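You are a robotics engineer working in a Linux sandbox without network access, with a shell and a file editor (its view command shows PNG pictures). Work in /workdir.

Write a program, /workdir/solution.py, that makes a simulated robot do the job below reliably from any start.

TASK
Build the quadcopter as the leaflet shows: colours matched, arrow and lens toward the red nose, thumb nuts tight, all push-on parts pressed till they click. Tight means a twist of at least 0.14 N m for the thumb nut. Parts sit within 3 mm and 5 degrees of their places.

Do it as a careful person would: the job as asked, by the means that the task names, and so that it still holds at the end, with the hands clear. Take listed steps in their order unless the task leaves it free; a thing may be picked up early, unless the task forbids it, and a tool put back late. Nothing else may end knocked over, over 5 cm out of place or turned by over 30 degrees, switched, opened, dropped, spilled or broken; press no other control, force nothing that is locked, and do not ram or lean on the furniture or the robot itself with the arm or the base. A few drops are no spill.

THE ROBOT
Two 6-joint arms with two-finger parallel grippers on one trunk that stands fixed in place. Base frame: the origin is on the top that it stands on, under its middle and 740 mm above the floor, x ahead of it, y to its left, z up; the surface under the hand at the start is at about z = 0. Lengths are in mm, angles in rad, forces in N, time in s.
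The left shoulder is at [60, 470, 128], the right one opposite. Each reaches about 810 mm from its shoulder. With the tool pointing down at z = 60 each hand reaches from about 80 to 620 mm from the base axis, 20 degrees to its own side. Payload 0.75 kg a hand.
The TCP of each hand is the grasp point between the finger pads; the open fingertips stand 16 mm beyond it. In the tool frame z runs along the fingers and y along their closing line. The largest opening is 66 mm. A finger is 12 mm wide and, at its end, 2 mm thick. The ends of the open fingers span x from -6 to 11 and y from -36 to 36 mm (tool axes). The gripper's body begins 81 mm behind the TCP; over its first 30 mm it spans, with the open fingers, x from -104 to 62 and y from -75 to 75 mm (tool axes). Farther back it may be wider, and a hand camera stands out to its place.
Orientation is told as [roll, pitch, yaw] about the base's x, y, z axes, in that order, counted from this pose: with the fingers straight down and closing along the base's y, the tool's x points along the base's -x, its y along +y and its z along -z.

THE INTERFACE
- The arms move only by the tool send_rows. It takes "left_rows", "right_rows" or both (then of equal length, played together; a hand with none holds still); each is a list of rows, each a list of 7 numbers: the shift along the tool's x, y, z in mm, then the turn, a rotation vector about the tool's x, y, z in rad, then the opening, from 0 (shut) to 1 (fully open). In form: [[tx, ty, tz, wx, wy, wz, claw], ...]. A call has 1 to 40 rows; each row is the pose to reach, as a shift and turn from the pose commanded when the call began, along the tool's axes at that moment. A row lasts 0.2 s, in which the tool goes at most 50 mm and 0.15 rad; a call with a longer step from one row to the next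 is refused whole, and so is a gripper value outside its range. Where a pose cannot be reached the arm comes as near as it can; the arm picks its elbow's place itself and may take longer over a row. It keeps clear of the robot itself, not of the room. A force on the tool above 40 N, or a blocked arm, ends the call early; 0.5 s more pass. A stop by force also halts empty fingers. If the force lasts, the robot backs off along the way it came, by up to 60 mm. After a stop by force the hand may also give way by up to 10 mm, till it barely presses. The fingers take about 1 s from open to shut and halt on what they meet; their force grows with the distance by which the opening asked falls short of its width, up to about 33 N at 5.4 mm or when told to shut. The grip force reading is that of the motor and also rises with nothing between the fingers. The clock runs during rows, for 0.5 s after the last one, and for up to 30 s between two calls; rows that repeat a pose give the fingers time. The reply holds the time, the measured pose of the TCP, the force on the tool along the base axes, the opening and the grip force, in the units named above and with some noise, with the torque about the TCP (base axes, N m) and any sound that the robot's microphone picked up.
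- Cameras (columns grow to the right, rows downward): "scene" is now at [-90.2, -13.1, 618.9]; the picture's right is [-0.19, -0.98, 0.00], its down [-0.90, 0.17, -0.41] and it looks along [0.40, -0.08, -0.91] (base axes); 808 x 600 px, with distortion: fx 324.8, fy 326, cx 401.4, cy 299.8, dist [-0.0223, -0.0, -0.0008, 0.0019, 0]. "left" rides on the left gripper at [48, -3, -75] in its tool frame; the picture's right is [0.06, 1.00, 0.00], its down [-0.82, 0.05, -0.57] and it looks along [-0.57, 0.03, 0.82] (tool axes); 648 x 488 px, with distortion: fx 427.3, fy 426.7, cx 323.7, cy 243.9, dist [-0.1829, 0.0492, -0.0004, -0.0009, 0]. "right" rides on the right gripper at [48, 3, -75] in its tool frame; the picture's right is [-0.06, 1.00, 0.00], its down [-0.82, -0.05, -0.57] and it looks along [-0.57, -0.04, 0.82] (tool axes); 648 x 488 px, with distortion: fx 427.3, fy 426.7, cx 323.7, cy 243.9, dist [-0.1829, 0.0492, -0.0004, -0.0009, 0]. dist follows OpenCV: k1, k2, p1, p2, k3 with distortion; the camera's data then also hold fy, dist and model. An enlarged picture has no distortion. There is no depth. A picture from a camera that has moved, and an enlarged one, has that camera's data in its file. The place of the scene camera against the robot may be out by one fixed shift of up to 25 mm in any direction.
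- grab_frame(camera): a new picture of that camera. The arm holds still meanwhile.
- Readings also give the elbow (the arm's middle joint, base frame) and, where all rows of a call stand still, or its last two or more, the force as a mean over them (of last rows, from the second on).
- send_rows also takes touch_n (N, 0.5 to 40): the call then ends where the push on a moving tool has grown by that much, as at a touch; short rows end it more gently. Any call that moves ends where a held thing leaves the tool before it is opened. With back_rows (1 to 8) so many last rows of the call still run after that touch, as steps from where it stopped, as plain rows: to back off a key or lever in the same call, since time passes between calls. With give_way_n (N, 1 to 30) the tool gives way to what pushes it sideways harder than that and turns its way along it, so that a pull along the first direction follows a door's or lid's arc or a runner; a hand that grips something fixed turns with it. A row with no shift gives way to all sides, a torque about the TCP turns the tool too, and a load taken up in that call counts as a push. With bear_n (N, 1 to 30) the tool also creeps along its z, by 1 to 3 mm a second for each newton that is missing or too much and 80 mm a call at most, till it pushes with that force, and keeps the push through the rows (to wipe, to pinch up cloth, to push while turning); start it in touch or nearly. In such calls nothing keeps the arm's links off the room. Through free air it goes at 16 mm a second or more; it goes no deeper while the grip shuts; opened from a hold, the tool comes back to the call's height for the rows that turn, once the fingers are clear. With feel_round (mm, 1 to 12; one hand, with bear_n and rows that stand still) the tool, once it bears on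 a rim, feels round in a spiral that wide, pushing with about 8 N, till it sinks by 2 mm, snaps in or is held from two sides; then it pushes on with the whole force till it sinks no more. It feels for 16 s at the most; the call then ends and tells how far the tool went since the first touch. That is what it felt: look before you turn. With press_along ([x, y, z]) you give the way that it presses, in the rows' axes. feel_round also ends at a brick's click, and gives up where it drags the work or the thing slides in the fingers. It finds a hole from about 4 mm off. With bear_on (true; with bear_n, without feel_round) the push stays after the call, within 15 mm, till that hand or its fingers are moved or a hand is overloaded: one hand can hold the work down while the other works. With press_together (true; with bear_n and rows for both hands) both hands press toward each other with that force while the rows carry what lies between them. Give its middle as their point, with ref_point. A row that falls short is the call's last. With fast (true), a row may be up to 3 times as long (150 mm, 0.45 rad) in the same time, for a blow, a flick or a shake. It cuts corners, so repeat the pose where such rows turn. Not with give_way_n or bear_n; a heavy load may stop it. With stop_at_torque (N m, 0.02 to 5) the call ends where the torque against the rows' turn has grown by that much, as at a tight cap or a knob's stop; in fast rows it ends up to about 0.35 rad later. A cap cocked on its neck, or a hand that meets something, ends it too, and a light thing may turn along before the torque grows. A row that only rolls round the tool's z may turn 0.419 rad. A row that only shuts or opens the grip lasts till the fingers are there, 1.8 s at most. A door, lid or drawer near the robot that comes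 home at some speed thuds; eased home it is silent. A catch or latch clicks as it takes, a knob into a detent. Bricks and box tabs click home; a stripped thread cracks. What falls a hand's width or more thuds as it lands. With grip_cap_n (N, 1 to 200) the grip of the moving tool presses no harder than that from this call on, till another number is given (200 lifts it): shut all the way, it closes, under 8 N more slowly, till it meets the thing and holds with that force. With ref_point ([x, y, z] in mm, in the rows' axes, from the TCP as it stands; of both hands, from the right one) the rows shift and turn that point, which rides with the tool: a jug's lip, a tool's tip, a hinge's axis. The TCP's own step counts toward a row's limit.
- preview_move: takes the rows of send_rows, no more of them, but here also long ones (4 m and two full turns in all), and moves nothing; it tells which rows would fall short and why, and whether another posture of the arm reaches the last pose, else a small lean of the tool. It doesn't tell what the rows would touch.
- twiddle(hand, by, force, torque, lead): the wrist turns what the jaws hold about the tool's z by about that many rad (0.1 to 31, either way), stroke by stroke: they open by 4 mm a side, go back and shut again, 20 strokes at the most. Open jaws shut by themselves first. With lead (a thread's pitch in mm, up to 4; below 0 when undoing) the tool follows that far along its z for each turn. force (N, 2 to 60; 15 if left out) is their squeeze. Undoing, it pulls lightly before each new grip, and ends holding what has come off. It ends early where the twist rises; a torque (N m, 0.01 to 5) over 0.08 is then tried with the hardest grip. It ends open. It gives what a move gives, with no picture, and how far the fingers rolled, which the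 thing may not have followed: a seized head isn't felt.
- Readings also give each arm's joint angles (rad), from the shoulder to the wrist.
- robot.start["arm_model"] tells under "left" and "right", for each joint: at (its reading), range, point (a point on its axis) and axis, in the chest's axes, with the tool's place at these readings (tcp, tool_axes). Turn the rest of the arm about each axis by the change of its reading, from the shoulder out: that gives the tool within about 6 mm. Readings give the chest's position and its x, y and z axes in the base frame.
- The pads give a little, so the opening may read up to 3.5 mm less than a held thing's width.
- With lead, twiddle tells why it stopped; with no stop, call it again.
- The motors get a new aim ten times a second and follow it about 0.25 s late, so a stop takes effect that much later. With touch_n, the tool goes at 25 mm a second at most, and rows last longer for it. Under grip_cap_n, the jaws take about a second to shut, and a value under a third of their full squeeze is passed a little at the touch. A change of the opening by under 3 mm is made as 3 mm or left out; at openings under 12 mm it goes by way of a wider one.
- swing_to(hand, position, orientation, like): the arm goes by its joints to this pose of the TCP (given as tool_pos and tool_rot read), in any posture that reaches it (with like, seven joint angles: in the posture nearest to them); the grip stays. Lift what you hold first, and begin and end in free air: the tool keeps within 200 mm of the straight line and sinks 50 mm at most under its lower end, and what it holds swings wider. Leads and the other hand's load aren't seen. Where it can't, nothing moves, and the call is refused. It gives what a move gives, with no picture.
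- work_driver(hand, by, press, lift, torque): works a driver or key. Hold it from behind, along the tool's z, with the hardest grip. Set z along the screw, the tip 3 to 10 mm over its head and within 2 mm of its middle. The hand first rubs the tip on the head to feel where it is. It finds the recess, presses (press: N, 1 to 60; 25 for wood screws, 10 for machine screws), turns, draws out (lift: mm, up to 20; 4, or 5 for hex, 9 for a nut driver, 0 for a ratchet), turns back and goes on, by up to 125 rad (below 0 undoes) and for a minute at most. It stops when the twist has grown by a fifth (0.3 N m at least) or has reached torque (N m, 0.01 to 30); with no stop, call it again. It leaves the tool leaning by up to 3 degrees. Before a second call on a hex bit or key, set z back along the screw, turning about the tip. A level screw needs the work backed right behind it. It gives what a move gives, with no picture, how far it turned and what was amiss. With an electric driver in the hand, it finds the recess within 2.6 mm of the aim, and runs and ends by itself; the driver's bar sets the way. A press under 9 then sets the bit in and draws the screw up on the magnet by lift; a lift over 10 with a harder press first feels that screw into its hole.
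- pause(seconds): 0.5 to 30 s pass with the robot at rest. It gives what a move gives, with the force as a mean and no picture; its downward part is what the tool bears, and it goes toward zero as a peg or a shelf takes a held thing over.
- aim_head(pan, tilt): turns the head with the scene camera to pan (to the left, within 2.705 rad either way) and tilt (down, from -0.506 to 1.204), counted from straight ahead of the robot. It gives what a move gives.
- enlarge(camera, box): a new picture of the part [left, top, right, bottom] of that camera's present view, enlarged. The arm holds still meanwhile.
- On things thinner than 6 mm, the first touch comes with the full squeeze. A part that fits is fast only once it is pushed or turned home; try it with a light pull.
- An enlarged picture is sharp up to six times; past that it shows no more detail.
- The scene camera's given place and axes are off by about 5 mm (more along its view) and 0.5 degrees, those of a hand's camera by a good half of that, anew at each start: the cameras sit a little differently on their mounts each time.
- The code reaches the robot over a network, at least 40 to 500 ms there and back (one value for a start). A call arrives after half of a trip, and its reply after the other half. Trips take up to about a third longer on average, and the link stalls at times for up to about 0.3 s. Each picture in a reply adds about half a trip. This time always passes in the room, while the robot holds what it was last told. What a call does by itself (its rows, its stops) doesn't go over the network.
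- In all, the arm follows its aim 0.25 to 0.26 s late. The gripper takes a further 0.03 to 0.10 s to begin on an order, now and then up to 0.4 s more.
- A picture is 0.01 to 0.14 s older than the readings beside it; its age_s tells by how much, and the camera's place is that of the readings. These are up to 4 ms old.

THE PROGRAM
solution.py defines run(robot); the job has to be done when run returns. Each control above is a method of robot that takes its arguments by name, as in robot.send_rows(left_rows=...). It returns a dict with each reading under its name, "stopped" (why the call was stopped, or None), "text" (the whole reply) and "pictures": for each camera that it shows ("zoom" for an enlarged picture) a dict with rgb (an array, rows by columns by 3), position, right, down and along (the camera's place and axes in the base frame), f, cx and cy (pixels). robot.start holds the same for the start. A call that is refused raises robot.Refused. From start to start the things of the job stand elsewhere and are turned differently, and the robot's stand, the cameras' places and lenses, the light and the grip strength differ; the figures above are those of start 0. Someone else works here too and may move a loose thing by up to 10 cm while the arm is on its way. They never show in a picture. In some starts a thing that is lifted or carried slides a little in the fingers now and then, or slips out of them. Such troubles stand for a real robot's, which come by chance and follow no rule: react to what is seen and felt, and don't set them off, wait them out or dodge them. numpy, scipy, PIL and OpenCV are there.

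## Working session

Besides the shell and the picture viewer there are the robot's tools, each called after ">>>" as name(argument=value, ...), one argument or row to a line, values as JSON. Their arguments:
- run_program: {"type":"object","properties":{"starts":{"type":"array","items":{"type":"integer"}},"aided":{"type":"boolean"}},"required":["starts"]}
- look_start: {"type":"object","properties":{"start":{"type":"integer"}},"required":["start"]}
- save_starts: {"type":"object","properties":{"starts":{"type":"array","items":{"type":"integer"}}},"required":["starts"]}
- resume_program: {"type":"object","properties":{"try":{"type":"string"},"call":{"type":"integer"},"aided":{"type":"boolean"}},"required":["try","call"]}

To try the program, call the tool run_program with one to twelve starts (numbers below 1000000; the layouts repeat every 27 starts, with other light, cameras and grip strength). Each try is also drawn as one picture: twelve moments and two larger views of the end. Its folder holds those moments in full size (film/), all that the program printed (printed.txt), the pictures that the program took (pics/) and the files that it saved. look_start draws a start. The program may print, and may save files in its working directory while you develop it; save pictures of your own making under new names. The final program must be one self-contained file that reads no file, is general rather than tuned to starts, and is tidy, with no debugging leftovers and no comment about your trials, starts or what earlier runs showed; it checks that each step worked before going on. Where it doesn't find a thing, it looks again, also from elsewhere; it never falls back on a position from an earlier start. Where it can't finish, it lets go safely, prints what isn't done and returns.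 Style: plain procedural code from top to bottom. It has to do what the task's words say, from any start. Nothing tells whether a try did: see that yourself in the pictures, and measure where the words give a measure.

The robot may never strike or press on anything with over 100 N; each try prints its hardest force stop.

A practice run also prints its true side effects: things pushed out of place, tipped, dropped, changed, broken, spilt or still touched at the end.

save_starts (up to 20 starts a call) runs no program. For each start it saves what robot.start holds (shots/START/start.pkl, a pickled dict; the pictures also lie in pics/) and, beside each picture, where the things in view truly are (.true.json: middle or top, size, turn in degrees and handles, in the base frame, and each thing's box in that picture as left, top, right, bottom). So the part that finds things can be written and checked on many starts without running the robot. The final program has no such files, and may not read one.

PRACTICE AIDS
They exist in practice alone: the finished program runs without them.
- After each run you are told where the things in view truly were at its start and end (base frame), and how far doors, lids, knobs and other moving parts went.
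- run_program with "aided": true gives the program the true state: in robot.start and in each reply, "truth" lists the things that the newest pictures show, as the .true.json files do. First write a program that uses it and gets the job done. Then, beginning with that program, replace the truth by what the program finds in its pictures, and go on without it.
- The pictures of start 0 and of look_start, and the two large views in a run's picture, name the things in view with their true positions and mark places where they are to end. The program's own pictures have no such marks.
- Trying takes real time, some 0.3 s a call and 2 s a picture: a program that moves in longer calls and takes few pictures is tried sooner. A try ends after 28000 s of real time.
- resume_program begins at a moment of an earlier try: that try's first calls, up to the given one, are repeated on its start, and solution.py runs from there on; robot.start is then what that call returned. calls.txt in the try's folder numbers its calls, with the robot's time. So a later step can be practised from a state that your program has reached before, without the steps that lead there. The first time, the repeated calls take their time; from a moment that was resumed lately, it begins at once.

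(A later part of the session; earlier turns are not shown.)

```bash
cd /workdir/dev; sed -n 800,1200p src.py
```

```text
        score, pose = scan(shot, part, [pose], reach)[0]
        if score < 0.25:
            return False
    spread = np.hypot(3 * np.sqrt(np.diag(surprise(w, shot, part, pose)[2])), [2 + reach / 3] * 3 + [0.02] * 3)
    pose, quality, information = refine(w, shot, part, pose, spread)
    say('  observe', name_of(part), quality, deg(gap(part["pose"], pose)))  #D
    return quality > (least or (0.22 if part is w["body"] else 0.35)) and learn(w, shot, part, pose, information)


def best_match(w, shot, part, poses, reach, favoured=None):
    """Of these poses, each shifted by up to reach mm, the one that looks most like the part: merit, pose, information.

    A match that is turned like the favoured pose wins a close call.
    """
    results, matches = scan(shot, part, poses, reach), []
    for k, (score, pose) in enumerate(results):
        if len(matches) < 4 and score > 0.8 * results[0][0] and all(norm(gap(pose, other)[3:]) > 0.5 for _, other in results[:k]):
            closer = [nudged(pose, np.r_[0, 0, 0, 0, 0, yaw]) for yaw in (-0.13, -0.065, 0, 0.065, 0.13)]
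            score, pose = scan(shot, part, closer, 0.15 * part["radius"] + 2)[0]
            pose, quality, information = refine(w, shot, part, pose)
            as_expected = favoured is not None and turned_alike(part, pose, favoured)
            matches.append((score * quality * (1.2 if as_expected else 1), pose, information))
    say('  match', name_of(part), [(round(m[0], 2), int(np.degrees(yaw_of(m[1])))) for m in matches])  #D
    return max(matches, key=lambda match: match[0], default=(0.0, None, None))


def alike(part, other):
    return (part["kind"], part["colour"]) == (other["kind"], other["colour"])


def nearest_look(part, pose, near):
    """Of the poses in which the part looks as it does in this one, that nearest to the other."""
    period = SYMMETRY.get(part["kind"], 2 * PI)
    twist = yaw_of(inv(pose) @ near)
    return pose @ turn(0, 0, twist - wrapped(twist, period) if period else twist)


def turned_alike(part, pose, other):
    return norm(gap(nearest_look(part, pose, other), other)[3:]) < 0.3


def part_of_another(part, pose, others):
    """Whether what looks like this part is rather a piece of a larger one."""
    return any(other["radius"] > part["radius"]
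               and depth_in(other["solids"], apply(inv(other["pose"]) @ pose, [part["middle"]])) > -6 for other in others)


def blot_out(shot, part):
    """Hides a part that is accounted for, so that its neighbours stand out by themselves."""
    for s in part["solids"]:
        seen = apply(inv(shot["camera"]) @ part["pose"], s["points"])
        pixels = to_pixels(shot["pics"][0], np.clip(seen[:, :2] / np.maximum(seen[:, 2:], 1), -1.3, 1.3))
        hull = cv2.convexHull(pixels.round().astype(np.int32))
        cv2.fillConvexPoly(shot["hidden"], hull, 1)
        cv2.polylines(shot["hidden"], [hull], True, 1, 3)


def likely_sightings(shot, part):
    """The sightings of a part that its outline bears out: (merit, pose in the camera, information), the best first."""
    found = []
    for score, pose in sightings(shot, part):
        if score > 0.3:
            pose, quality, _, information = fit(shot["pics"][:1], shot["camera"], part["solids"], pose,
                                                [15, 15, 15, 0.08, 0.08, 0.2], [(shot["jaws"], shot["tool"])], (10, 5, 3))
            if score * quality > (0.33 if part["kind"] == "nut" else 0.24):
                found.append((score * quality, inv(shot["camera"]) @ pose, information))
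    return sorted(found, key=lambda sighting: -sighting[0])


def take_stock(w, shot):
    """Enters all that a picture shows of the loose parts into the map, the largest first."""
    loose = sorted((part for part in w["parts"] if part["place"] == "table" and not part.get("built")),
                   key=lambda part: -part["radius"])
    matched = []
    if w["body"].get("built"):
        blot_out(shot, w["body"])
    for sample in [part for k, part in enumerate(loose) if not any(alike(part, other) for other in loose[:k])]:
        for merit, seen, information in likely_sightings(shot, sample):
            pose = shot["camera"] @ seen
            twins = [part for part in loose if alike(part, sample) and not any(part is other for other in matched)]
            if not twins or part_of_another(sample, pose, lying(w)):
                continue
            part = min(twins, key=lambda twin: np.inf if twin["pose"] is None else norm(twin["pose"][:2, 3] - pose[:2, 3]))
            if part["pose"] is None or not learn(w, shot, part, nearest_look(part, pose, part["pose"]), information):
                if part["pose"] is None or norm(middle_of(part) - apply(pose, part["middle"])) > 18:
                    part = min(twins, key=lambda twin: twin["merit"])
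                if merit < part["merit"]:
                    continue
                put_on_map(w, part, pose)
                learn(w, shot, part, pose, information)
            part["merit"] = max(part["merit"], merit)
            matched.append(part)
            blot_out(shot, part)
    for part in lying(w):
        if part_of_another(part, part["pose"], matched) and not part.get("built"):
            part.update(pose=None, merit=0.0)


def new_world(robot):
    """All that is known at the start."""
    parts = [new_part(kind, colour) for kind, colour, count in KIT for _ in range(count)]
    for k, part in enumerate(parts):
        part["slot"] = 52 + 6 * k + np.arange(6)
    w = dict(robot=robot, reply=robot.start, parts=parts, body=parts[0], error=np.tile(ERROR_USUAL, 2),
             cov=np.diag(np.r_[ERROR_SPREAD, ERROR_SPREAD, np.zeros(6 * len(parts))] ** 2))
    w["body"]["bare"] = w["body"]["solids"]
    w["aim"] = {hand: tool_reading(w, hand) for hand in HANDS}
    w["looked"] = {hand: joint_reading(w, hand) for hand in HANDS}
    w["mount"] = {hand: find_mount(w, hand, robot.start["pictures"][hand])[0] for hand in HANDS}
    w["lens"] = {hand: picture(robot.start["pictures"][hand]) for hand in HANDS}
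    w["claw"], w["held"] = dict.fromkeys(HANDS, 1.0), dict.fromkeys(HANDS)
    w.update(surveyed=False, site=None, snaps=0)
    w["free"] = np.zeros(LEAFLET_GRID.shape[:2], np.uint8)
    return w


# ---------------------------------------------------------------- moving

FULL_OPENING, TRAVEL_HEIGHT = 66.0, 150.0
JOINT_STIFFNESS = np.array([43.0, 265.0, 227.0, 10.4, 150.0, 10.4])
TIP = np.array([3.5, 0.0, 16.0])


class Setback(Exception):
    """A step did not go as it should."""


def play(hand, joints):
    """By how much each joint trails its command: the middle and half the width of its friction band."""
    load = weight_levers(hand, joints)[1]
    return np.array([0, 10 - 5 * load, 2, 0, -5, 0]) / 1000, np.array([1.6, 4 + 1.65 * abs(load), 6, 3, 3.5, 1.6]) / 1000


def trailing(hand, joints, aims):
    """What the joints will read after these commands."""
    for aim in aims:
        wanted = joints_for(hand, aim)
        middle, half = play(hand, wanted)
        joints = np.clip(joints, wanted - middle - half, wanted - middle + half)
    return joints


def take_reply(w, hand, reply, reset):
    """Keeps a reply; reset tells that the robot has set its command to where the hand is."""
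    w["reply"] = reply
    w["snaps"] += reply["text"].count("snap") - reply["text"].count("pop")
    if reset:
        joints = joint_reading(w, hand)
        w["aim"][hand] = links(hand, joints + play(hand, joints)[0])[6]
    return reply


def send(w, hand, aims, opening=None, free=True, **options):
    """Sends the commanded poses as rows and tells whether they all ran; free: nothing should be in the way."""
    if opening is not None:
        w["claw"][hand] = float(np.clip(opening / FULL_OPENING, 0, 1))
    expected, back = trailing(hand, joint_reading(w, hand), aims), inv(w["aim"][hand])
    rows = [[*(back @ aim)[:3, 3].tolist(), *turn_of(back @ aim).tolist(), w["claw"][hand]] for aim in aims]
    reply = w["robot"].send_rows(**{hand + "_rows": rows}, **options)
    cut = bool(reply["stopped"]) or "out of reach" in reply["text"]
    w["aim"][hand] = aims[-1]
    take_reply(w, hand, reply, cut)
    if free and not cut:
        off = joint_reading(w, hand) - expected
        trust = 0.9 if norm(gap(inv(back), aims[-1])[:3]) > 20 else 0.5 / max(1, norm(jacobian(hand, expected)[:3] @ off) / 2.5)
        w["aim"][hand] = links(hand, joints_for(hand, aims[-1]) + trust * off)[6]
    dbg_reply(w, hand, reply, expected)  #D
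    if w["held"][hand] and w["claw"][hand] == 0 and ("left the tool" in reply["text"] or reply[hand + "_opening"] < 3):
        raise Setback(f"the {name_of(w['held'][hand])} slipped out of the fingers")
    return not cut


def set_jaws(w, hand, opening, **options):
    return send(w, hand, [w["aim"][hand]] * 2, opening, free=False, **options)


def leg(hand, start, end, straight):
    """Poses after start up to end, a row's step apart: along a straight line, or else joint by joint."""
    first, last, step = joints_for(hand, start), joints_for(hand, end), gap(start, end)
    for count in range(1, 200):
        poses = [nudged(start, step * t) if straight else links(hand, first + (last - first) * t)[6]
                 for t in np.linspace(0, 1, count + 1)]
        steps = np.array([gap(a, b) for a, b in zip(poses, poses[1:])])
        if norm(steps[:, :3], axis=1).max() < 42 and norm(steps[:, 3:], axis=1).max() < 0.13:
            break
    return poses[1:]


def follow(w, hand, aims, opening=None):
    for first in range(0, len(aims), 20):
        batch = aims[first:first + 20]
        if not send(w, hand, batch + batch[-1:], opening):
            raise Setback(f"the {hand} arm's move was cut short")


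def attainable(hand, tool, near, margin=0.06):
    """The pose with its joints held within their ranges, coming from a pose near it."""
    beside = joints_for(hand, near)
    return links(hand, np.clip(beside + wrapped(joints_for(hand, tool) - beside), JOINT_LOW + margin, JOINT_HIGH - margin))[6]


def aim_to_reach(w, hand, goal, joints):
    """The command that brings the joints from these readings to the tool's goal."""
    wanted = joints_for(hand, attainable(hand, reading_for(w, hand, goal), links(hand, joints)[6], 0.03))
    middle, half = play(hand, wanted)
    return links(hand, wanted + middle + half * np.clip((wanted - joints) / 0.002, -1, 1))[6]


def move_to(w, hand, goal, opening=None):
    """A short straight move to a true pose of the tool."""
    follow(w, hand, leg(hand, w["aim"][hand], aim_to_reach(w, hand, goal, joint_reading(w, hand)), True), opening)


def shifts_to(w, hand, point, places, twist=(0, 0, 0)):
    """Commands that turn the tool by twist and take its point through the places, friction allowed for."""
    wanted, joints, aims = joints_for(hand, nudged(w["aim"][hand], np.r_[0, 0, 0, twist])), joint_reading(w, hand), []
    for place in places:
        tool, (middle, half) = true_tool(w, hand, joints), play(hand, wanted)
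        slopes = lever(tool[:3, :3] @ point) @ jacobian(hand, joints)
        to_joints, way, step, tries = inv(slopes)[:, :3], place - apply(tool, point), np.zeros(3), []
        for _ in range(150):
            lag = wanted + to_joints @ step - middle - joints
            left = way - slopes[:3] @ (lag - np.clip(lag, -half, half))
            tries.append((norm(left), step))
            step = step + 0.3 * left
        step = min(tries, key=lambda tried: tried[0])[1]
        wanted = wanted + to_joints @ step / max(1, norm(step) / 40, np.abs(to_joints @ step).max() / 0.15)
        aims.append(links(hand, wanted)[6])
        joints = trailing(hand, joints, aims[-1:])
    return aims


def step_to(w, hand, point, place, free=True, twist=(0, 0, 0)):
    """One small step of the tool's point toward a place; gives what is left of the way."""
    if not send(w, hand, shifts_to(w, hand, point, [place], twist) * 2, free=free):
        raise Setback(f"the {hand} hand met something")
    return place - apply(true_tool(w, hand), point)


def steer(w, hand, point, goal, tolerance, stride=4.0):
    """Brings the tool to the goal in strides, and then its point sideways to within the tolerance."""
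    start, place = apply(true_tool(w, hand), point), apply(goal, point)
    count, held_up = int(np.ceil(norm(place - start) / stride + 0.01)), 0
    for k in range(1, count + 8):
        twist = gap(true_tool(w, hand), goal)[3:]
        twist *= min(1, 0.06 / max(norm(twist), 1e-6)) * (norm(twist) > 0.007 and k <= count + 2)
        share = np.minimum(k / count * np.array([1.5, 1.5, 1]), 1)
        miss = step_to(w, hand, point, start + (place - start) * share, twist=twist)
        note('   miss', miss)  #D
        held_up = held_up + 1 if miss[2] < -2.2 and w["reply"][hand + "_wrist_force"][2] > 4 else 0
        if held_up > 2 or miss[2] < -7 and held_up or miss[2] < -12:
            raise Setback(f"the {hand} hand is held up")
        if k >= count and norm(miss * (1, 1, 0.4)) < tolerance * (1 + 0.1 * (k - count)):
            break
    return miss


def sink(w, hand, point, way, stride=2.0):
    """Moves the tool's point by way without correcting, so that what it meets can guide it."""
    start = apply(true_tool(w, hand), point)
    shares = np.linspace(0, 1, int(np.clip(norm(way) / stride, 1, 30)) + 2)[1:]
    aims = shifts_to(w, hand, point, start + shares[:, None] * way)
    return send(w, hand, aims + aims[-1:], free=False)


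def pressing(w, hand, point, force):
    """The command under which the tool, held up at its point where it is, presses down with this force."""
    joints = joint_reading(w, hand)
    levers = -(lever(tool_reading(w, hand)[:3, :3] @ point) @ jacobian(hand, joints))[2] / 1000
    middle, half = play(hand, joints)
    return links(hand, joints + middle + levers * force / JOINT_STIFFNESS + half * np.clip(levers * force, -1, 1))[6]


def press(w, hand, point, force):
    """Goes over gently to pressing straight down with the force; none lets go of the push."""
    start, step = w["aim"][hand], gap(w["aim"][hand], pressing(w, hand, point, force))
    aims = [nudged(start, step * share) for share in np.linspace(0, 1, int(norm(step[:3]) / 4) + 3)[1:]]
    return send(w, hand, aims + aims[-1:] * 2, free=False)


def wrist_of(hand, tool):
    return tool[:3, 3] - WRIST_TO_TCP * tool[:3, 2] - SHOULDER[hand]


def within_reach(hand, tool, span=596.0):
    """The tool drawn toward the shoulder as far as the arm's length demands."""
    wrist = wrist_of(hand, tool)
    excess = norm(wrist[:2]) - np.sqrt(span ** 2 - wrist[2] ** 2)
    return shift(-max(excess, 0) * level(wrist)) @ tool


def lifted(hand, tool):
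    return attainable(hand, within_reach(hand, shift(0, 0, max(TRAVEL_HEIGHT - tool[2, 3], 0)) @ tool), tool)


def in_the_clear(hand, tool):
    """The nearest pose where the hand can swing and roll clear of the pole, the leaflet and its own base."""
    x, y, _ = wrist_of(hand, tool)
    waist, reach = np.arctan2(y, x), np.hypot(x, y)
    around = shift(SHOULDER[hand])
    return attainable(hand, around @ turn(0, 0, np.clip(waist, -1.2, 1.2)) @ shift(np.clip(reach, 240, 420) - reach)
                      @ turn(0, 0, -waist) @ inv(around) @ tool, tool)


def travel(w, hand, goal, opening=None):
    """Takes the tool up, across and down to a true pose."""
    start, end = w["aim"][hand], reading_for(w, hand, goal)
    stops = [start, lifted(hand, start), lifted(hand, end)]
    if norm(gap(start, end) * (1, 1, 0, 200, 200, 200)) > 90:
        stops[2:2] = [in_the_clear(hand, stop) for stop in stops[1:]]
    aims = [aim for k, (a, b) in enumerate(zip(stops, stops[1:])) if norm(a - b) > 0.01 for aim in leg(hand, a, b, k == 0)]
    last = aim_to_reach(w, hand, goal, joints_for(hand, stops[-1]))
    follow(w, hand, aims + leg(hand, stops[-1], last, True), opening)


def station(hand, inward, reach, height, tilt=0.0, roll=0.0):
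    """A pose by the waist's turn toward the middle, the distance from the shoulder and the lean outward."""
    side = 1 if hand == "right" else -1
    return (shift(*SHOULDER[hand][:2]) @ turn(0, 0, side * inward) @ shift(reach, 0, height) @ turn(0, -tilt, 0)
            @ FINGERS_DOWN @ turn(0, 0, -side * roll))


def bend_elbow(w, hand):
    """Draws in an arm that is stretched so far that rows could fold its elbow the wrong way."""
    if w["reply"][hand + "_joint angles"][3] < 0.45:
        goal = station(hand, 0.6, 330, 260)
        waist, shoulder, elbow, _, wrist, _ = joints_for(hand, goal).tolist()
        take_reply(w, hand, w["robot"].swing_to(hand=hand, position=goal[:3, 3].tolist(), orientation=[0.0, 0.0, waist],
                                                like=[-waist, shoulder, 0.0, elbow, 0.0, wrist, 0.0]), True)
        say('swung', w["reply"][hand + "_joint angles"])  #D


def park(w, hand):
    goal = station(hand, 0, 280, 260)
    if tool_reading(w, hand)[2, 3] > 230 and norm(tool_reading(w, hand)[:3, 3] - goal[:3, 3]) > 50:
        follow(w, hand, leg(hand, w["aim"][hand], goal, False))
    elif norm(tool_reading(w, hand)[:3, 3] - goal[:3, 3]) > 50:
        travel(w, hand, goal)


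def make_room_for(w, hand):
    park(w, HANDS[1 - HANDS.index(hand)])


# ---------------------------------------------------------------- planning

CELL, CORNER_OF_MAP, MAP_SIZE = 2.0, np.array([-160.0, -840.0]), (840, 500)
LEAFLET_GRID = np.stack(np.meshgrid(np.arange(400, 700, 6.0), np.arange(-360, 361, 6.0), 0.0), -1)[:, :, 0]
LEAFLET_HEIGHT, LEAFLET_LEAN = 270.0, 0.42
POLE, ROOM = (20.0, 0.0), 14.0
# points on the gripper, and how far the robot keeps them from the axis of the arm's base
FLANKS = [(0, 0, -30), *product((-20, 20), (-80, 80), [-70]), (-104, 0, -81), (-104, 0, -111)]
OFF_BASE = np.array([158, 103, 103, 103, 103, 120, 120])
# how much more a strained posture counts at a seat than on the table
SEAT_CARE = 2.5
# per kind: where the fingertips go (x, z), the width between them, and the turns of the hand that will do
ROUND = np.arange(12) * PI / 6
GRIPS = dict(body=(0, 2, 59.6, (0, PI)), arm=(17.8, 1.5, 18.1, (0, PI)), deck=(4, 4.8, 35.7, (0, PI)),
             nut=(0, 5, 19.6, ROUND), controller=(0, 6.5, 30, ROUND[::3]), canopy=(0, 5, 42, ROUND[::3]),
             battery=(0, 13, 30, (0, PI)), camera=(0, 8, 20, (0, PI)), antenna=(0, 37, 13.7, ROUND),
             propeller=(0, 3, 14.9, (0, PI, 0.35, -0.35, PI + 0.35, PI - 0.35)))
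# where a tipped part is pinched (x, z, width) to turn it upright, with the fingers closing along its x or its y
ENDWISE = dict(arm=(MOTOR_REACH, 21, 25.9), propeller=(0, 16.5, 14.4), camera=(4.6, 14, 29.2))
SIDEWAYS = dict(nut=(0, 8, 19.6), antenna=(0, 41, 13.7), camera=(0, 11, 20))


def note_free_mat(w, shot):
    """Marks the mat that a picture shows at the back of the table; the leaflet stands on the rest."""
    seen = apply(inv(shot["camera"]), LEAFLET_GRID)
    rays = np.clip(seen[..., :2] / np.maximum(seen[..., 2:], 1), -1.3, 1.3)
    pixels = (to_pixels(shot["pics"][0], rays) / 2).astype(np.float32)
    w["free"] |= cv2.remap(shot["mat"].astype(np.uint8), pixels, None, cv2.INTER_NEAREST)


def cells(points):
    return np.clip(np.round((points[..., :2] - CORNER_OF_MAP) / CELL), 0, np.array(MAP_SIZE[::-1]) - 1).astype(np.int32)


def height_maps(w, *but):
    """The heights of all that stands on the table, widened by a small, a middling and a large margin."""
    heights = np.zeros(MAP_SIZE, np.float32)
    shapes = [apply(part["pose"], s["points"]) for part in lying(w, *but) for s in part["solids"]]
    shapes += [drum(56, 0, 30, *POLE), drum(34, 0, 900, *POLE)]
    shapes += [drum(r, 0, z, *SHOULDER[hand][:2]) for hand in HANDS for r, z in ((104, 25), (70, 200))]
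    for points in sorted(shapes, key=lambda points: points[:, 2].max()):
        cv2.fillConvexPoly(heights, cv2.convexHull(cells(points)), float(points[:, 2].max()))
    covered = 1 - cv2.morphologyEx(w["free"], cv2.MORPH_OPEN, np.ones((3, 3)))
    covered = cv2.morphologyEx(covered, cv2.MORPH_OPEN, np.ones((25, 9)))
    covered[:, 36::-1] = np.cumprod(covered[:, 36::-1], 1)
    covered *= covered[:, [36]]
    col, row = cells(LEAFLET_GRID).transpose(2, 0, 1)
    leaflet = np.zeros_like(heights)
    leaflet[row, col] = np.minimum(np.cumsum(covered, 1) * 6 / LEAFLET_LEAN, LEAFLET_HEIGHT) * covered
    heights = np.maximum(heights, cv2.dilate(leaflet, np.ones((11, 11))))
    return np.array([cv2.dilate(heights, cv2.getStructuringElement(cv2.MORPH_ELLIPSE, (n, n))) for n in (3, 7, 15)])


@cache
def finger_points(opening):
    """Points on the fingers, in the tool's frame."""
    grid = np.mgrid[0:1:4j, 0:1:2j, 0:1:12j].reshape(3, -1).T
```

```bash
cd /workdir/dev; sed -n 1200,1600p src.py
```

```text
    grid = np.mgrid[0:1:4j, 0:1:2j, 0:1:12j].reshape(3, -1).T
    low, high = np.array([(-1, 0, 16), (9.5, 2, 16)]), np.array([(-28, 0, -60), (24, 50, -60)])
    across = np.c_[grid[:, :2], np.zeros(len(grid))]
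    tip, root = (ends[0] + across * (ends[1] - ends[0]) for ends in (low, high))
    finger = tip + (root - tip) * grid[:, 2:] ** 1.5 + (0, opening / 2, 0)
    return np.vstack([finger, finger * (1, -1, 1)])


@cache
def hand_points(opening):
    """Points on the fingers, and on the rail, camera block and wrist as they sweep on the approach, in the tool's frame."""
    boxes = [np.mgrid[x0:x1:6j, -y:y:7j, z0:z1:3j].reshape(3, -1).T
             for x0, x1, y, z0, z1 in ((-34, 34, 78, -62, -185), (-104, -34, 26, -70, -195), (34, 62, 24, -70, -175),
                                       (-35, 35, 35, -160, -305))]
    return np.vstack([finger_points(opening), *boxes])


def strain(hand, tool):
    """What a pose costs the arm: nothing in the middle of its range, infinitely much beyond it."""
    wrist, joints = wrist_of(hand, tool), joints_for(hand, tool)
    room, reach = np.minimum(joints - JOINT_LOW, JOINT_HIGH - joints), norm(wrist[:2])
    to_pole = POLE - SHOULDER[hand][:2]
    past_pole = norm(to_pole - wrist[:2] * np.clip(to_pole @ wrist[:2] / reach ** 2, 0, 1))
    if norm(wrist) > 594 or room.min() < 0.12 or joints[4] < 0.3 or abs(joints[3]) > 2 or reach < 178 or past_pole < 90:
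        return np.inf
    off_base = (norm(apply(tool, FLANKS)[:, :2] - SHOULDER[hand][:2], axis=1) - OFF_BASE).min()
    excess = np.array([(norm(wrist) - 520) / 50, (norm(wrist) - 555) / 14, (230 - reach) / 30, (130 - past_pole) / 20,
                       (10 - off_base) / 5])
    return (np.maximum(excess, 0) ** 2).sum() + max(0.4 - room.min(), 0) * 4


def crowding(maps, points):
    """What it costs that the points come near other things."""
    col, row = cells(points).T
    touching, close, near = (maps[:, row, col] > points[:, 2]).any(1)
    return np.inf if touching or points[:, 2].min() < 0.4 else 3 * close + 0.7 * near


def is_upright(pose):
    return pose[2, 2] > 0.9


def is_endwise(part, hold):
    return part["kind"] in ENDWISE and abs(hold[0, 1]) > 0.8


def pinch_of(part, hold):
    """Where this hold pinches the part (x, z), and how wide the part is there."""
    return (ENDWISE if is_endwise(part, hold) else GRIPS)[part["kind"]][:3]


def turning_holds(part, pose, loose):
    """The ways to take a tipped part, leaning so that the opposite lean turns it toward upright; loose ones needn't."""
    down, found = -pose[2, :3], []
    cants = (0, 0.14, -0.14, 0.28, -0.28) if loose and part["kind"] not in ("camera", "propeller") else (0,)
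    for pinches, axis in ((ENDWISE, np.eye(3)[0]), (SIDEWAYS, np.eye(3)[1])):
        if part["kind"] not in pinches or abs(down @ axis) > 0.3:
            continue
        x, z, width = pinches[part["kind"]]
        plumb = np.eye(4)
        plumb[:3, :3] = np.c_[unit(np.cross(axis, down)), axis, unit(down - axis * (down @ axis))]
        for lean, side, yaw, cant in product((0.79, 0.92, 0.66, 0.3, 0.02), (1, -1), (0, PI), cants):
            hold = shift(x, 0, z) @ turn(0, 0, cant) @ plumb @ turn(0, side * lean, 0) @ turn(0, 0, yaw) @ shift(2 * UP - TIP)
            if part["kind"] == "arm" and depth_in(part["solids"], apply(hold, finger_points(width + 8))) > -1.5:
                continue
            if lean > 0.6 and hold[2, 2] < down[2] - 0.15:
                found.append((abs(lean - 0.79) + 10 * abs(cant) + 0.5 * (hold[:3, 0] @ down > 0), hold))
            elif loose and (lean > 0.1 or side > 0):
                found.append((1 + 2 * lean + 10 * abs(cant), hold))
    return found


def holds(part, pose, loose):
    """The ways to take a part: (cost, the tool's pose in the part's frame); loose ones do for carrying only."""
    if not is_upright(pose):
        return turning_holds(part, pose, loose)
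    x, z, width, yaws = GRIPS[part["kind"]]
    cants, found = (0, 0.14, -0.14, 0.28, -0.28) if loose else (0,), []
    leans = (0, 0.17, -0.17, 0.35, -0.35, 0.55, -0.55)[:7 if loose else 1 if part["kind"] == "nut" else 5]
    for yaw, lean, cant in product(yaws, leans, cants):
        rise = 5 * abs(lean) + (width / 2 + 8) * abs(cant)
        height = max(z, 1.5 + rise) if loose else z + rise
        cost = 12 * lean ** 2 + 2 * abs(lean) + 25 * abs(cant) + (part["kind"] == "propeller") * abs(np.sin(yaw))
        if height + (width / 2) * abs(cant) < min(top_of(part), 9 if part["kind"] in ("arm", "deck", "body") else 99) - 1:
            found.append((cost, shift(x, 0, height) @ turn(0, 0, yaw) @ turn(cant, lean, 0) @ FINGERS_DOWN @ shift(-TIP)))
    return found


def clear_opening(part, hold):
    return min(pinch_of(part, hold)[2] + 13, FULL_OPENING)


def pose_cost(maps, hand, tool, points, care=1.0):
    cost = care * strain(hand, tool)
    return cost + crowding(maps, apply(tool, points)) if cost < np.inf else cost


def takings(maps, part, pose, loose):
    """The feasible ways to take a part at this pose: (cost, hand, hold), the cheapest first."""
    ways = []
    for cost, hold in holds(part, pose, loose):
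        points = hand_points(clear_opening(part, hold))
        for hand in HANDS:
            tried = sum(np.exp(-2 * norm(gap(hold, failed)[3:])) for other, failed in part["failed"] if other == hand)
            ways.append((cost + 2 * tried ** 2.5 + pose_cost(maps, hand, pose @ hold, points), hand, hold))
    return sorted((way for way in ways if way[0] < np.inf), key=lambda way: way[0])


def carryings(maps, part, ways, goals, care=1.0):
    """Each of these takings with each goal that it can bring the part to: (cost, hand, hold, goal)."""
    plans = [(cost + pose_cost(maps, hand, goal @ hold, hand_points(pinch_of(part, hold)[2] + 5), care), hand, hold, goal)
             for cost, hand, hold in ways for goal in goals]
    return sorted((plan for plan in plans if plan[0] < np.inf), key=lambda plan: plan[0])


def direct_plans(maps, part, pose, goals):
    """The ways to bring a part from this pose straight to one of its seats."""
    return carryings(maps, part, takings(maps, part, pose, False)[:16], goals, SEAT_CARE) if is_upright(pose) else []


def least_cost(maps, part, goals, hands=HANDS):
    """What it costs at best to put the part on its seat, if it could be held in any way."""
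    ways = [(cost, hand, hold) for cost, hold in holds(part, np.eye(4), False) for hand in hands]
    plans = carryings(maps, part, ways, goals[:4], SEAT_CARE)
    return plans[0][0] if plans else np.inf


def seats(kind, corner):
    """The poses in the body's frame that a part of this kind may end in."""
    if kind in TRAYS:
        seat = shift(TRAYS[kind], 0, DECK_TOP)
    elif kind == "deck":
        seat = shift(0, 0, DECK_TOP - 4)
    else:
        x, z = dict(arm=(0, 8), nut=(0, DECK_TOP), propeller=(MOTOR_REACH, 36.2))[kind]
        seat = CORNERS[corner] @ shift(STUD_CIRCLE + x, 0, z)
    yaws = dict(nut=ROUND, antenna=ROUND, propeller=ROUND, canopy=ROUND[::3], battery=(0, PI)).get(kind, (0,))
    return [seat @ turn(0, 0, yaw) for yaw in yaws]


def stretch(hand, places):
    """A rough cost of working at these places."""
    reach = norm(np.asarray(places)[..., :2] - SHOULDER[hand][:2], axis=-1)
    return (np.maximum(reach - 470, 0) / 60) ** 2 + (np.maximum(250 - reach, 0) / 40) ** 2


def footprint(site, points):
    """How far the points on the table lie outside the finished drone at this site."""
    x, y = np.abs(apply(inv(site), points)[..., :2]).T
    along = np.clip((x + y) / 2, 0, 78)
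    return np.minimum(np.hypot(x - along, y - along) - 14, np.hypot(np.maximum(x - 72, 0), y) - 26)


def corners_of(part):
    return apply(part["pose"], np.vstack([s["points"][::3] for s in part["solids"]]))


def apart(part, other):
    return norm(corners_of(part)[:, None, :2] - corners_of(other)[None, :, :2], axis=2).min()


def clearance(site, kind, points, extra):
    """The room between the points and the drone at this site, which may swing round a little as its nuts come tight."""
    margin = 20 + extra * (1 + (kind == "propeller"))
    return np.minimum(footprint(site, points), footprint(site @ turn(0, 0, -0.018 * extra), points)) - margin


def on_site(site, part, extra=0.0):
    return clearance(site, part["kind"], corners_of(part), extra).min() < 0


def site_cost(site):
    """How awkward the drone is to work on there."""
    motors = np.array([apply(site @ corner, (STUD_CIRCLE + MOTOR_REACH, 0, 0)) for corner in CORNERS])
    studs = np.array([apply(site @ corner, (STUD_CIRCLE, 0, 0)) for corner in CORNERS])
    places = np.vstack([motors, studs, apply(site, [(x, 0, 0) for x in set(TRAYS.values())])])
    near_pole = np.maximum(np.repeat([135, 170, 135], 4) - norm(places[:, :2] - POLE, axis=1), 0) / 15
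    either = np.minimum(*(stretch(hand, places) for hand in HANDS))
    return (near_pole ** 2).sum() + either.sum() + 0.25 * sum(stretch(hand, places).sum() for hand in HANDS)


def choose_site(w):
    """The place to build the drone: in reach of both hands and with little to clear away."""
    sites = [w["body"]["pose"]] + [shift(x, y) @ turn(0, 0, yaw) for x in range(190, 261, 14) for y in range(-45, 46, 15)
                                   for yaw in np.arange(24) * PI / 12]
    costs = np.array([site_cost(site) for site in sites]) - 1.5 * (np.arange(len(sites)) == 0)
    return sites[min(np.argsort(costs)[:200],
                     key=lambda k: costs[k] + 1.2 * sum(on_site(sites[k], part, ROOM) for part in lying(w, w["body"])))]


def free_spots(w, maps, part, start, hands, onward):
    """A few roomy spots on the table for one of the hands to lay the part on; onward: each hand's cost at the seat."""
    spots = np.mgrid[110:470:20, -400:401:20, 0:1].reshape(3, -1).T.astype(float)
    col, row = cells(spots).T
    room = cv2.distanceTransform((maps[0] == 0).astype(np.uint8), cv2.DIST_L2, 3)[row, col] * CELL
    site = w["body"]["pose"] if w["body"].get("built") else w["site"]
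    room = np.minimum(room, clearance(site, part["kind"], spots, ROOM) + 10) - min(part["radius"], 60)
    cost = (np.min([stretch(hand, spots) for hand in hands], 0) + np.maximum(35 - room, 0) ** 2 / 200
            + np.min([2 * stretch(hand, spots) + min(onward[hand], 99) for hand in HANDS], 0)
            + norm(spots - start, axis=1) / 600 + np.where(room < 10, np.inf, 0))
    chosen = []
    while len(chosen) < 5 and cost.min() < np.inf:
        chosen.append(spots[cost.argmin()])
        cost[norm(spots - chosen[-1], axis=1) < 50] = np.inf
    return chosen


def layings(part, spot):
    """The part on the spot, turned various ways: resting as it did, or else more upright."""
    rests = [rest for rest in part["rests"] if rest[2, 2] > part["rest"][2, 2] + 0.15] + [part["rest"]]
    return [shift(spot) @ turn(0, 0, yaw) @ rest for rest in rests for yaw in np.arange(8) * PI / 4]


def onward_cost(maps, part, pose, goals):
    """What it will cost to bring a part on from this pose to its seat; for a tipped one, turning it up comes first."""
    plans = direct_plans(maps, part, pose, goals) if is_upright(pose) else takings(maps, part, pose, False)
    cost = min(plans[0][0], 40) if plans else 40
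    return cost if is_upright(part["pose"]) else cost / 4 + 15 * (not is_upright(pose)) + 15 * (pose[2, 2] < -0.5)


def relay_plans(w, maps, part, goals):
    """The ways to lay a part down elsewhere, with what the rest of its way would cost added."""
    ways, plans = takings(maps, part, part["pose"], True), []
    ways = ways[:8] + [way for way in ways[8:] if abs(way[2][2, 2]) < 0.97][:12]
    onward = {hand: least_cost(maps, part, goals, [hand]) for hand in HANDS}
    for spot in free_spots(w, maps, part, part["pose"][:3, 3], {hand for _, hand, _ in ways}, onward) if ways else []:
        for pose in layings(part, spot):
            for cost, *plan in carryings(maps, part, ways, [pose])[:1]:
                plans.append((cost + onward_cost(maps, part, pose, goals), *plan))
    return sorted(plans, key=lambda plan: plan[0])


# ---------------------------------------------------------------- looking for parts

# waist's turn toward the middle, distance from the shoulder, lean outward
LOOKOUTS = [(-0.26, 420, 0.61), (0.44, 420, 0.61), (1.08, 430, 0.61), (1.36, 270, 0.61), (0.61, 260, 0.52), (-0.17, 260, 0.52)]


def expect_tipping(w, part):
    """From now on this part and its like are also looked for as they may lie after a fall."""
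    downs = LAID_OUT.get(part["kind"], [-UP]) + TIPPED.get(part["kind"], [])
    for twin in w["parts"]:
        if alike(twin, part):
            twin["rests"] = [resting(twin["solids"], down) for down in downs]


def lose(part, where):
    """Takes a part off the map, to be looked for from there outward."""
    part.update(place="table", pose=None, merit=0.0, last=where, sought=False)


def find_drone(w, shot):
    """Looks for the partly built drone around its last place."""
    body = w["body"]
    merit, pose, information = best_match(w, shot, body, all_turns(body, body["last"], body["rest"]), 140)
    if merit > 0.14:
        put_on_map(w, body, pose)
        learn(w, shot, body, pose, information)


def look_out(w, hand, goal):
    make_room_for(w, hand)
    if tool_reading(w, hand)[2, 3] < 230:
        park(w, hand)
    follow(w, hand, leg(hand, w["aim"][hand], goal, False), FULL_OPENING)
    shot = take_shot(w, hand)
    if w["body"].get("built") and w["body"]["pose"] is None:
        find_drone(w, shot)
    if not w["body"].get("built") or w["body"]["pose"] is not None:
        take_stock(w, shot)
    dbg_pic(shot, 'lookout', [(p["solids"], p["pose"]) for p in lying(w)])  #D
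    return shot


def lookouts(w, scatter=0.0):
    """The poses from which the free hands overlook the table; scatter varies them."""
    return [(hand, station(hand, inward + 0.08 * a, reach + 25 * b, 330 - 40 * abs(a), tilt, 2.85))
            for hand in HANDS if not w["held"][hand] for inward, reach, tilt in LOOKOUTS
            for a, b in [scatter * np.random.uniform(-1, 1, 2)]]


def survey(w):
    """Maps the whole table."""
    for hand in HANDS:
        bend_elbow(w, hand)
    for hand, goal in lookouts(w):
        note_free_mat(w, look_out(w, hand, goal))
    w["surveyed"] = True
    say('missing', [name_of(p) for p in w["parts"] if p["pose"] is None]); checkpoint(w, 'survey')  #D


def search(w, part):
    """Looks for a part that is not on the map, first near its last place; failing that, it may be on its seat."""
    part["sought"] = True
    for hand, goal in sorted(lookouts(w, 1.0), key=lambda lookout: norm(lookout[1][:2, 3] - part["last"][:2])):
        look_out(w, hand, goal)
        if part["pose"] is not None:
            return
    expect_tipping(w, part)
    if "ideal" in part and on_seat(w, part["kind"], part["corner"]) is None:
        part.update(place="drone", seat=part["ideal"])
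        rebuild_drone(w)
    raise Setback(f"the {name_of(part)} is not to be seen on the table")


def overlook(w, hand, part, tool):
    """A pose drawn back from the tool's at a part, and aside where there is room, so that the camera sees all of it."""
    view = (tool @ w["mount"][hand])[:3, 2]
    too_flat = max(np.arccos(-view[2]) - 1.0, 0)
    steeper = tool @ shift(TIP) @ turn(0, too_flat, 0) @ shift(-TIP)
    back = attainable(hand, within_reach(hand, steeper @ shift(0, 0, -75)), tool, 0.1)
    aside = within_reach(hand, shift(min(0.6 * part["radius"], 50) * level(tool[:3, 0])) @ back, 590)
    return aside if pose_cost(height_maps(w), hand, aside, hand_points(FULL_OPENING)) < 4 else back


def look_at(w, hand, part):
    return take_shot(w, hand, middle_of(part), part["radius"] + 14)


def shows_boss(shot, nut, pose):
    """Whether the ring of a nut's underside is to be seen where this pose has it."""
    boss = [s for s in nut["solids"] if s["colour"] == "boss"]
    return fit(shot["pics"][1:], shot["camera"], boss, pose, [0.3] * 3 + [0.001] * 3, reaches=(6, 4))[1] > 0.3


def confirm(w, shot, part):
    """Makes sure from nearby that a part lies as the map has it; else corrects the map and gives up the move."""
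    where, raised = middle_of(part), part["pose"][2, 3] > part["rest"][2, 3] + 3
    if len(part["rests"]) > 1 and part["kind"] != "antenna": w["about"] = part; dump(w, shot, 'tipped')  #D
    merit, pose = 1.0, part["pose"]
    if not raised and not part.get("built"):
        matches = [best_match(w, shot, part, all_turns(part, where, rest), 25, part["pose"]) for rest in part["rests"]]
        if part["kind"] == "nut" and len(matches) > 1 and matches[-1][0]:
            del matches[0 if shows_boss(shot, part, matches[-1][1]) else -1]
        merit, pose, information = max(matches, key=lambda match: match[0])
    if merit > 0.15:
        if norm(apply(pose, part["middle"]) - where) > 14 or not turned_alike(part, pose, part["pose"]):
            put_on_map(w, part, pose)
            learn(w, shot, part, pose, information)
            raise Setback(f"the {name_of(part)} lies otherwise than it did")
        if raised:
            observe(w, shot, w["body"])
        else:
            doubt(w, part, [3, 3, 0, 0, 0, 0.05])
        if observe(w, shot, part, 0 if raised else 15):
            return
    lose(part, where)
    if part is not w["body"]:
        take_stock(w, shot)
    raise Setback(f"the {name_of(part)} is not where it was")


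# ---------------------------------------------------------------- handling

def squared(part, grip):
    """The grip as the flat fingers allow it: the gripped faces parallel to them and midway between them."""
    x, z, _ = pinch_of(part, inv(grip))
    across = grip[:3, :3] @ part["across"]
    pinch = apply(grip, (x, 0, z))
    return shift(pinch * (1, 0, 1)) @ turn(np.cross(across, (0, 1, 0))) @ shift(-pinch) @ grip


def fit_grip(w, shot, part, least):
    """Measures how the held part sits in the fingers, also if it has slid or tipped there.

    Against a poor background the grip is left as it was, so long as it shows with the least quality asked.
    """
    others, results = in_the_way(w, shot, part, shot["tool"]), []
    swivel = 0.08 if part["kind"] == "propeller" or is_endwise(part, inv(part["grip"])) else 0.005
    for slide, tip in product((0, 5, 10), (0, 0.2, -0.2, 0.5, -0.5)):
        spread = [4 if results else 2, 0.3, 4, swivel if abs(part["grip"][2, 2]) < 0.85 else 0.005, 0.12, swivel]
        pose = shot["tool"] @ shift(TIP) @ turn(0, tip, 0) @ shift(slide * UP - TIP) @ squared(part, part["grip"])
        found = fit(shot["pics"][:1], shot["camera"], part["solids"], pose, spread, others, (20, 10, 5), shot["tool"])[0]
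        found, quality, count, _ = fit(shot["pics"], shot["camera"], part["solids"], found, spread, others, (8, 4), shot["tool"], pose)
        grip = inv(shot["tool"]) @ found
        change = gap(part["grip"] @ shift(part["middle"]), grip @ shift(part["middle"]))
        unlikely = max(norm(change[:3]) + 25 * norm(change[3:]) - 3, 0)
        results.append((quality * min(1, count / 20) / (1 + 0.025 * unlikely), grip))
        if results[0][0] > 0.45:
            break
    merit, grip = max(results, key=lambda result: result[0])
    say('grip', name_of(part), 'q', merit, len(results), 'change', deg(gap(part["grip"], grip)), 'open', w["reply"][shot["hand"] + "_opening"])  #D
    if len(results) > 1 or norm(gap(part["grip"], grip)[:3]) > 2 or part["kind"] == "battery": dump(w, shot, 'grip')  #D
    if merit > 0.3:
        part["grip"] = grip
    elif results[0][0] < least:
        raise Setback(f"the {name_of(part)} is not made out in the fingers")


def gripping(w, hand, width):
    return -4.5 < w["reply"][hand + "_opening"] - width < 2.5


def pick(w, hand, part, hold):
    """Takes a part and lifts it."""
    make_room_for(w, hand)
    part["failed"].append((hand, hold))
    if len(part["failed"]) > 2:
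        expect_tipping(w, part)
    travel(w, hand, overlook(w, hand, part, part["pose"] @ hold), FULL_OPENING)
    shot = look_at(w, hand, part)
```

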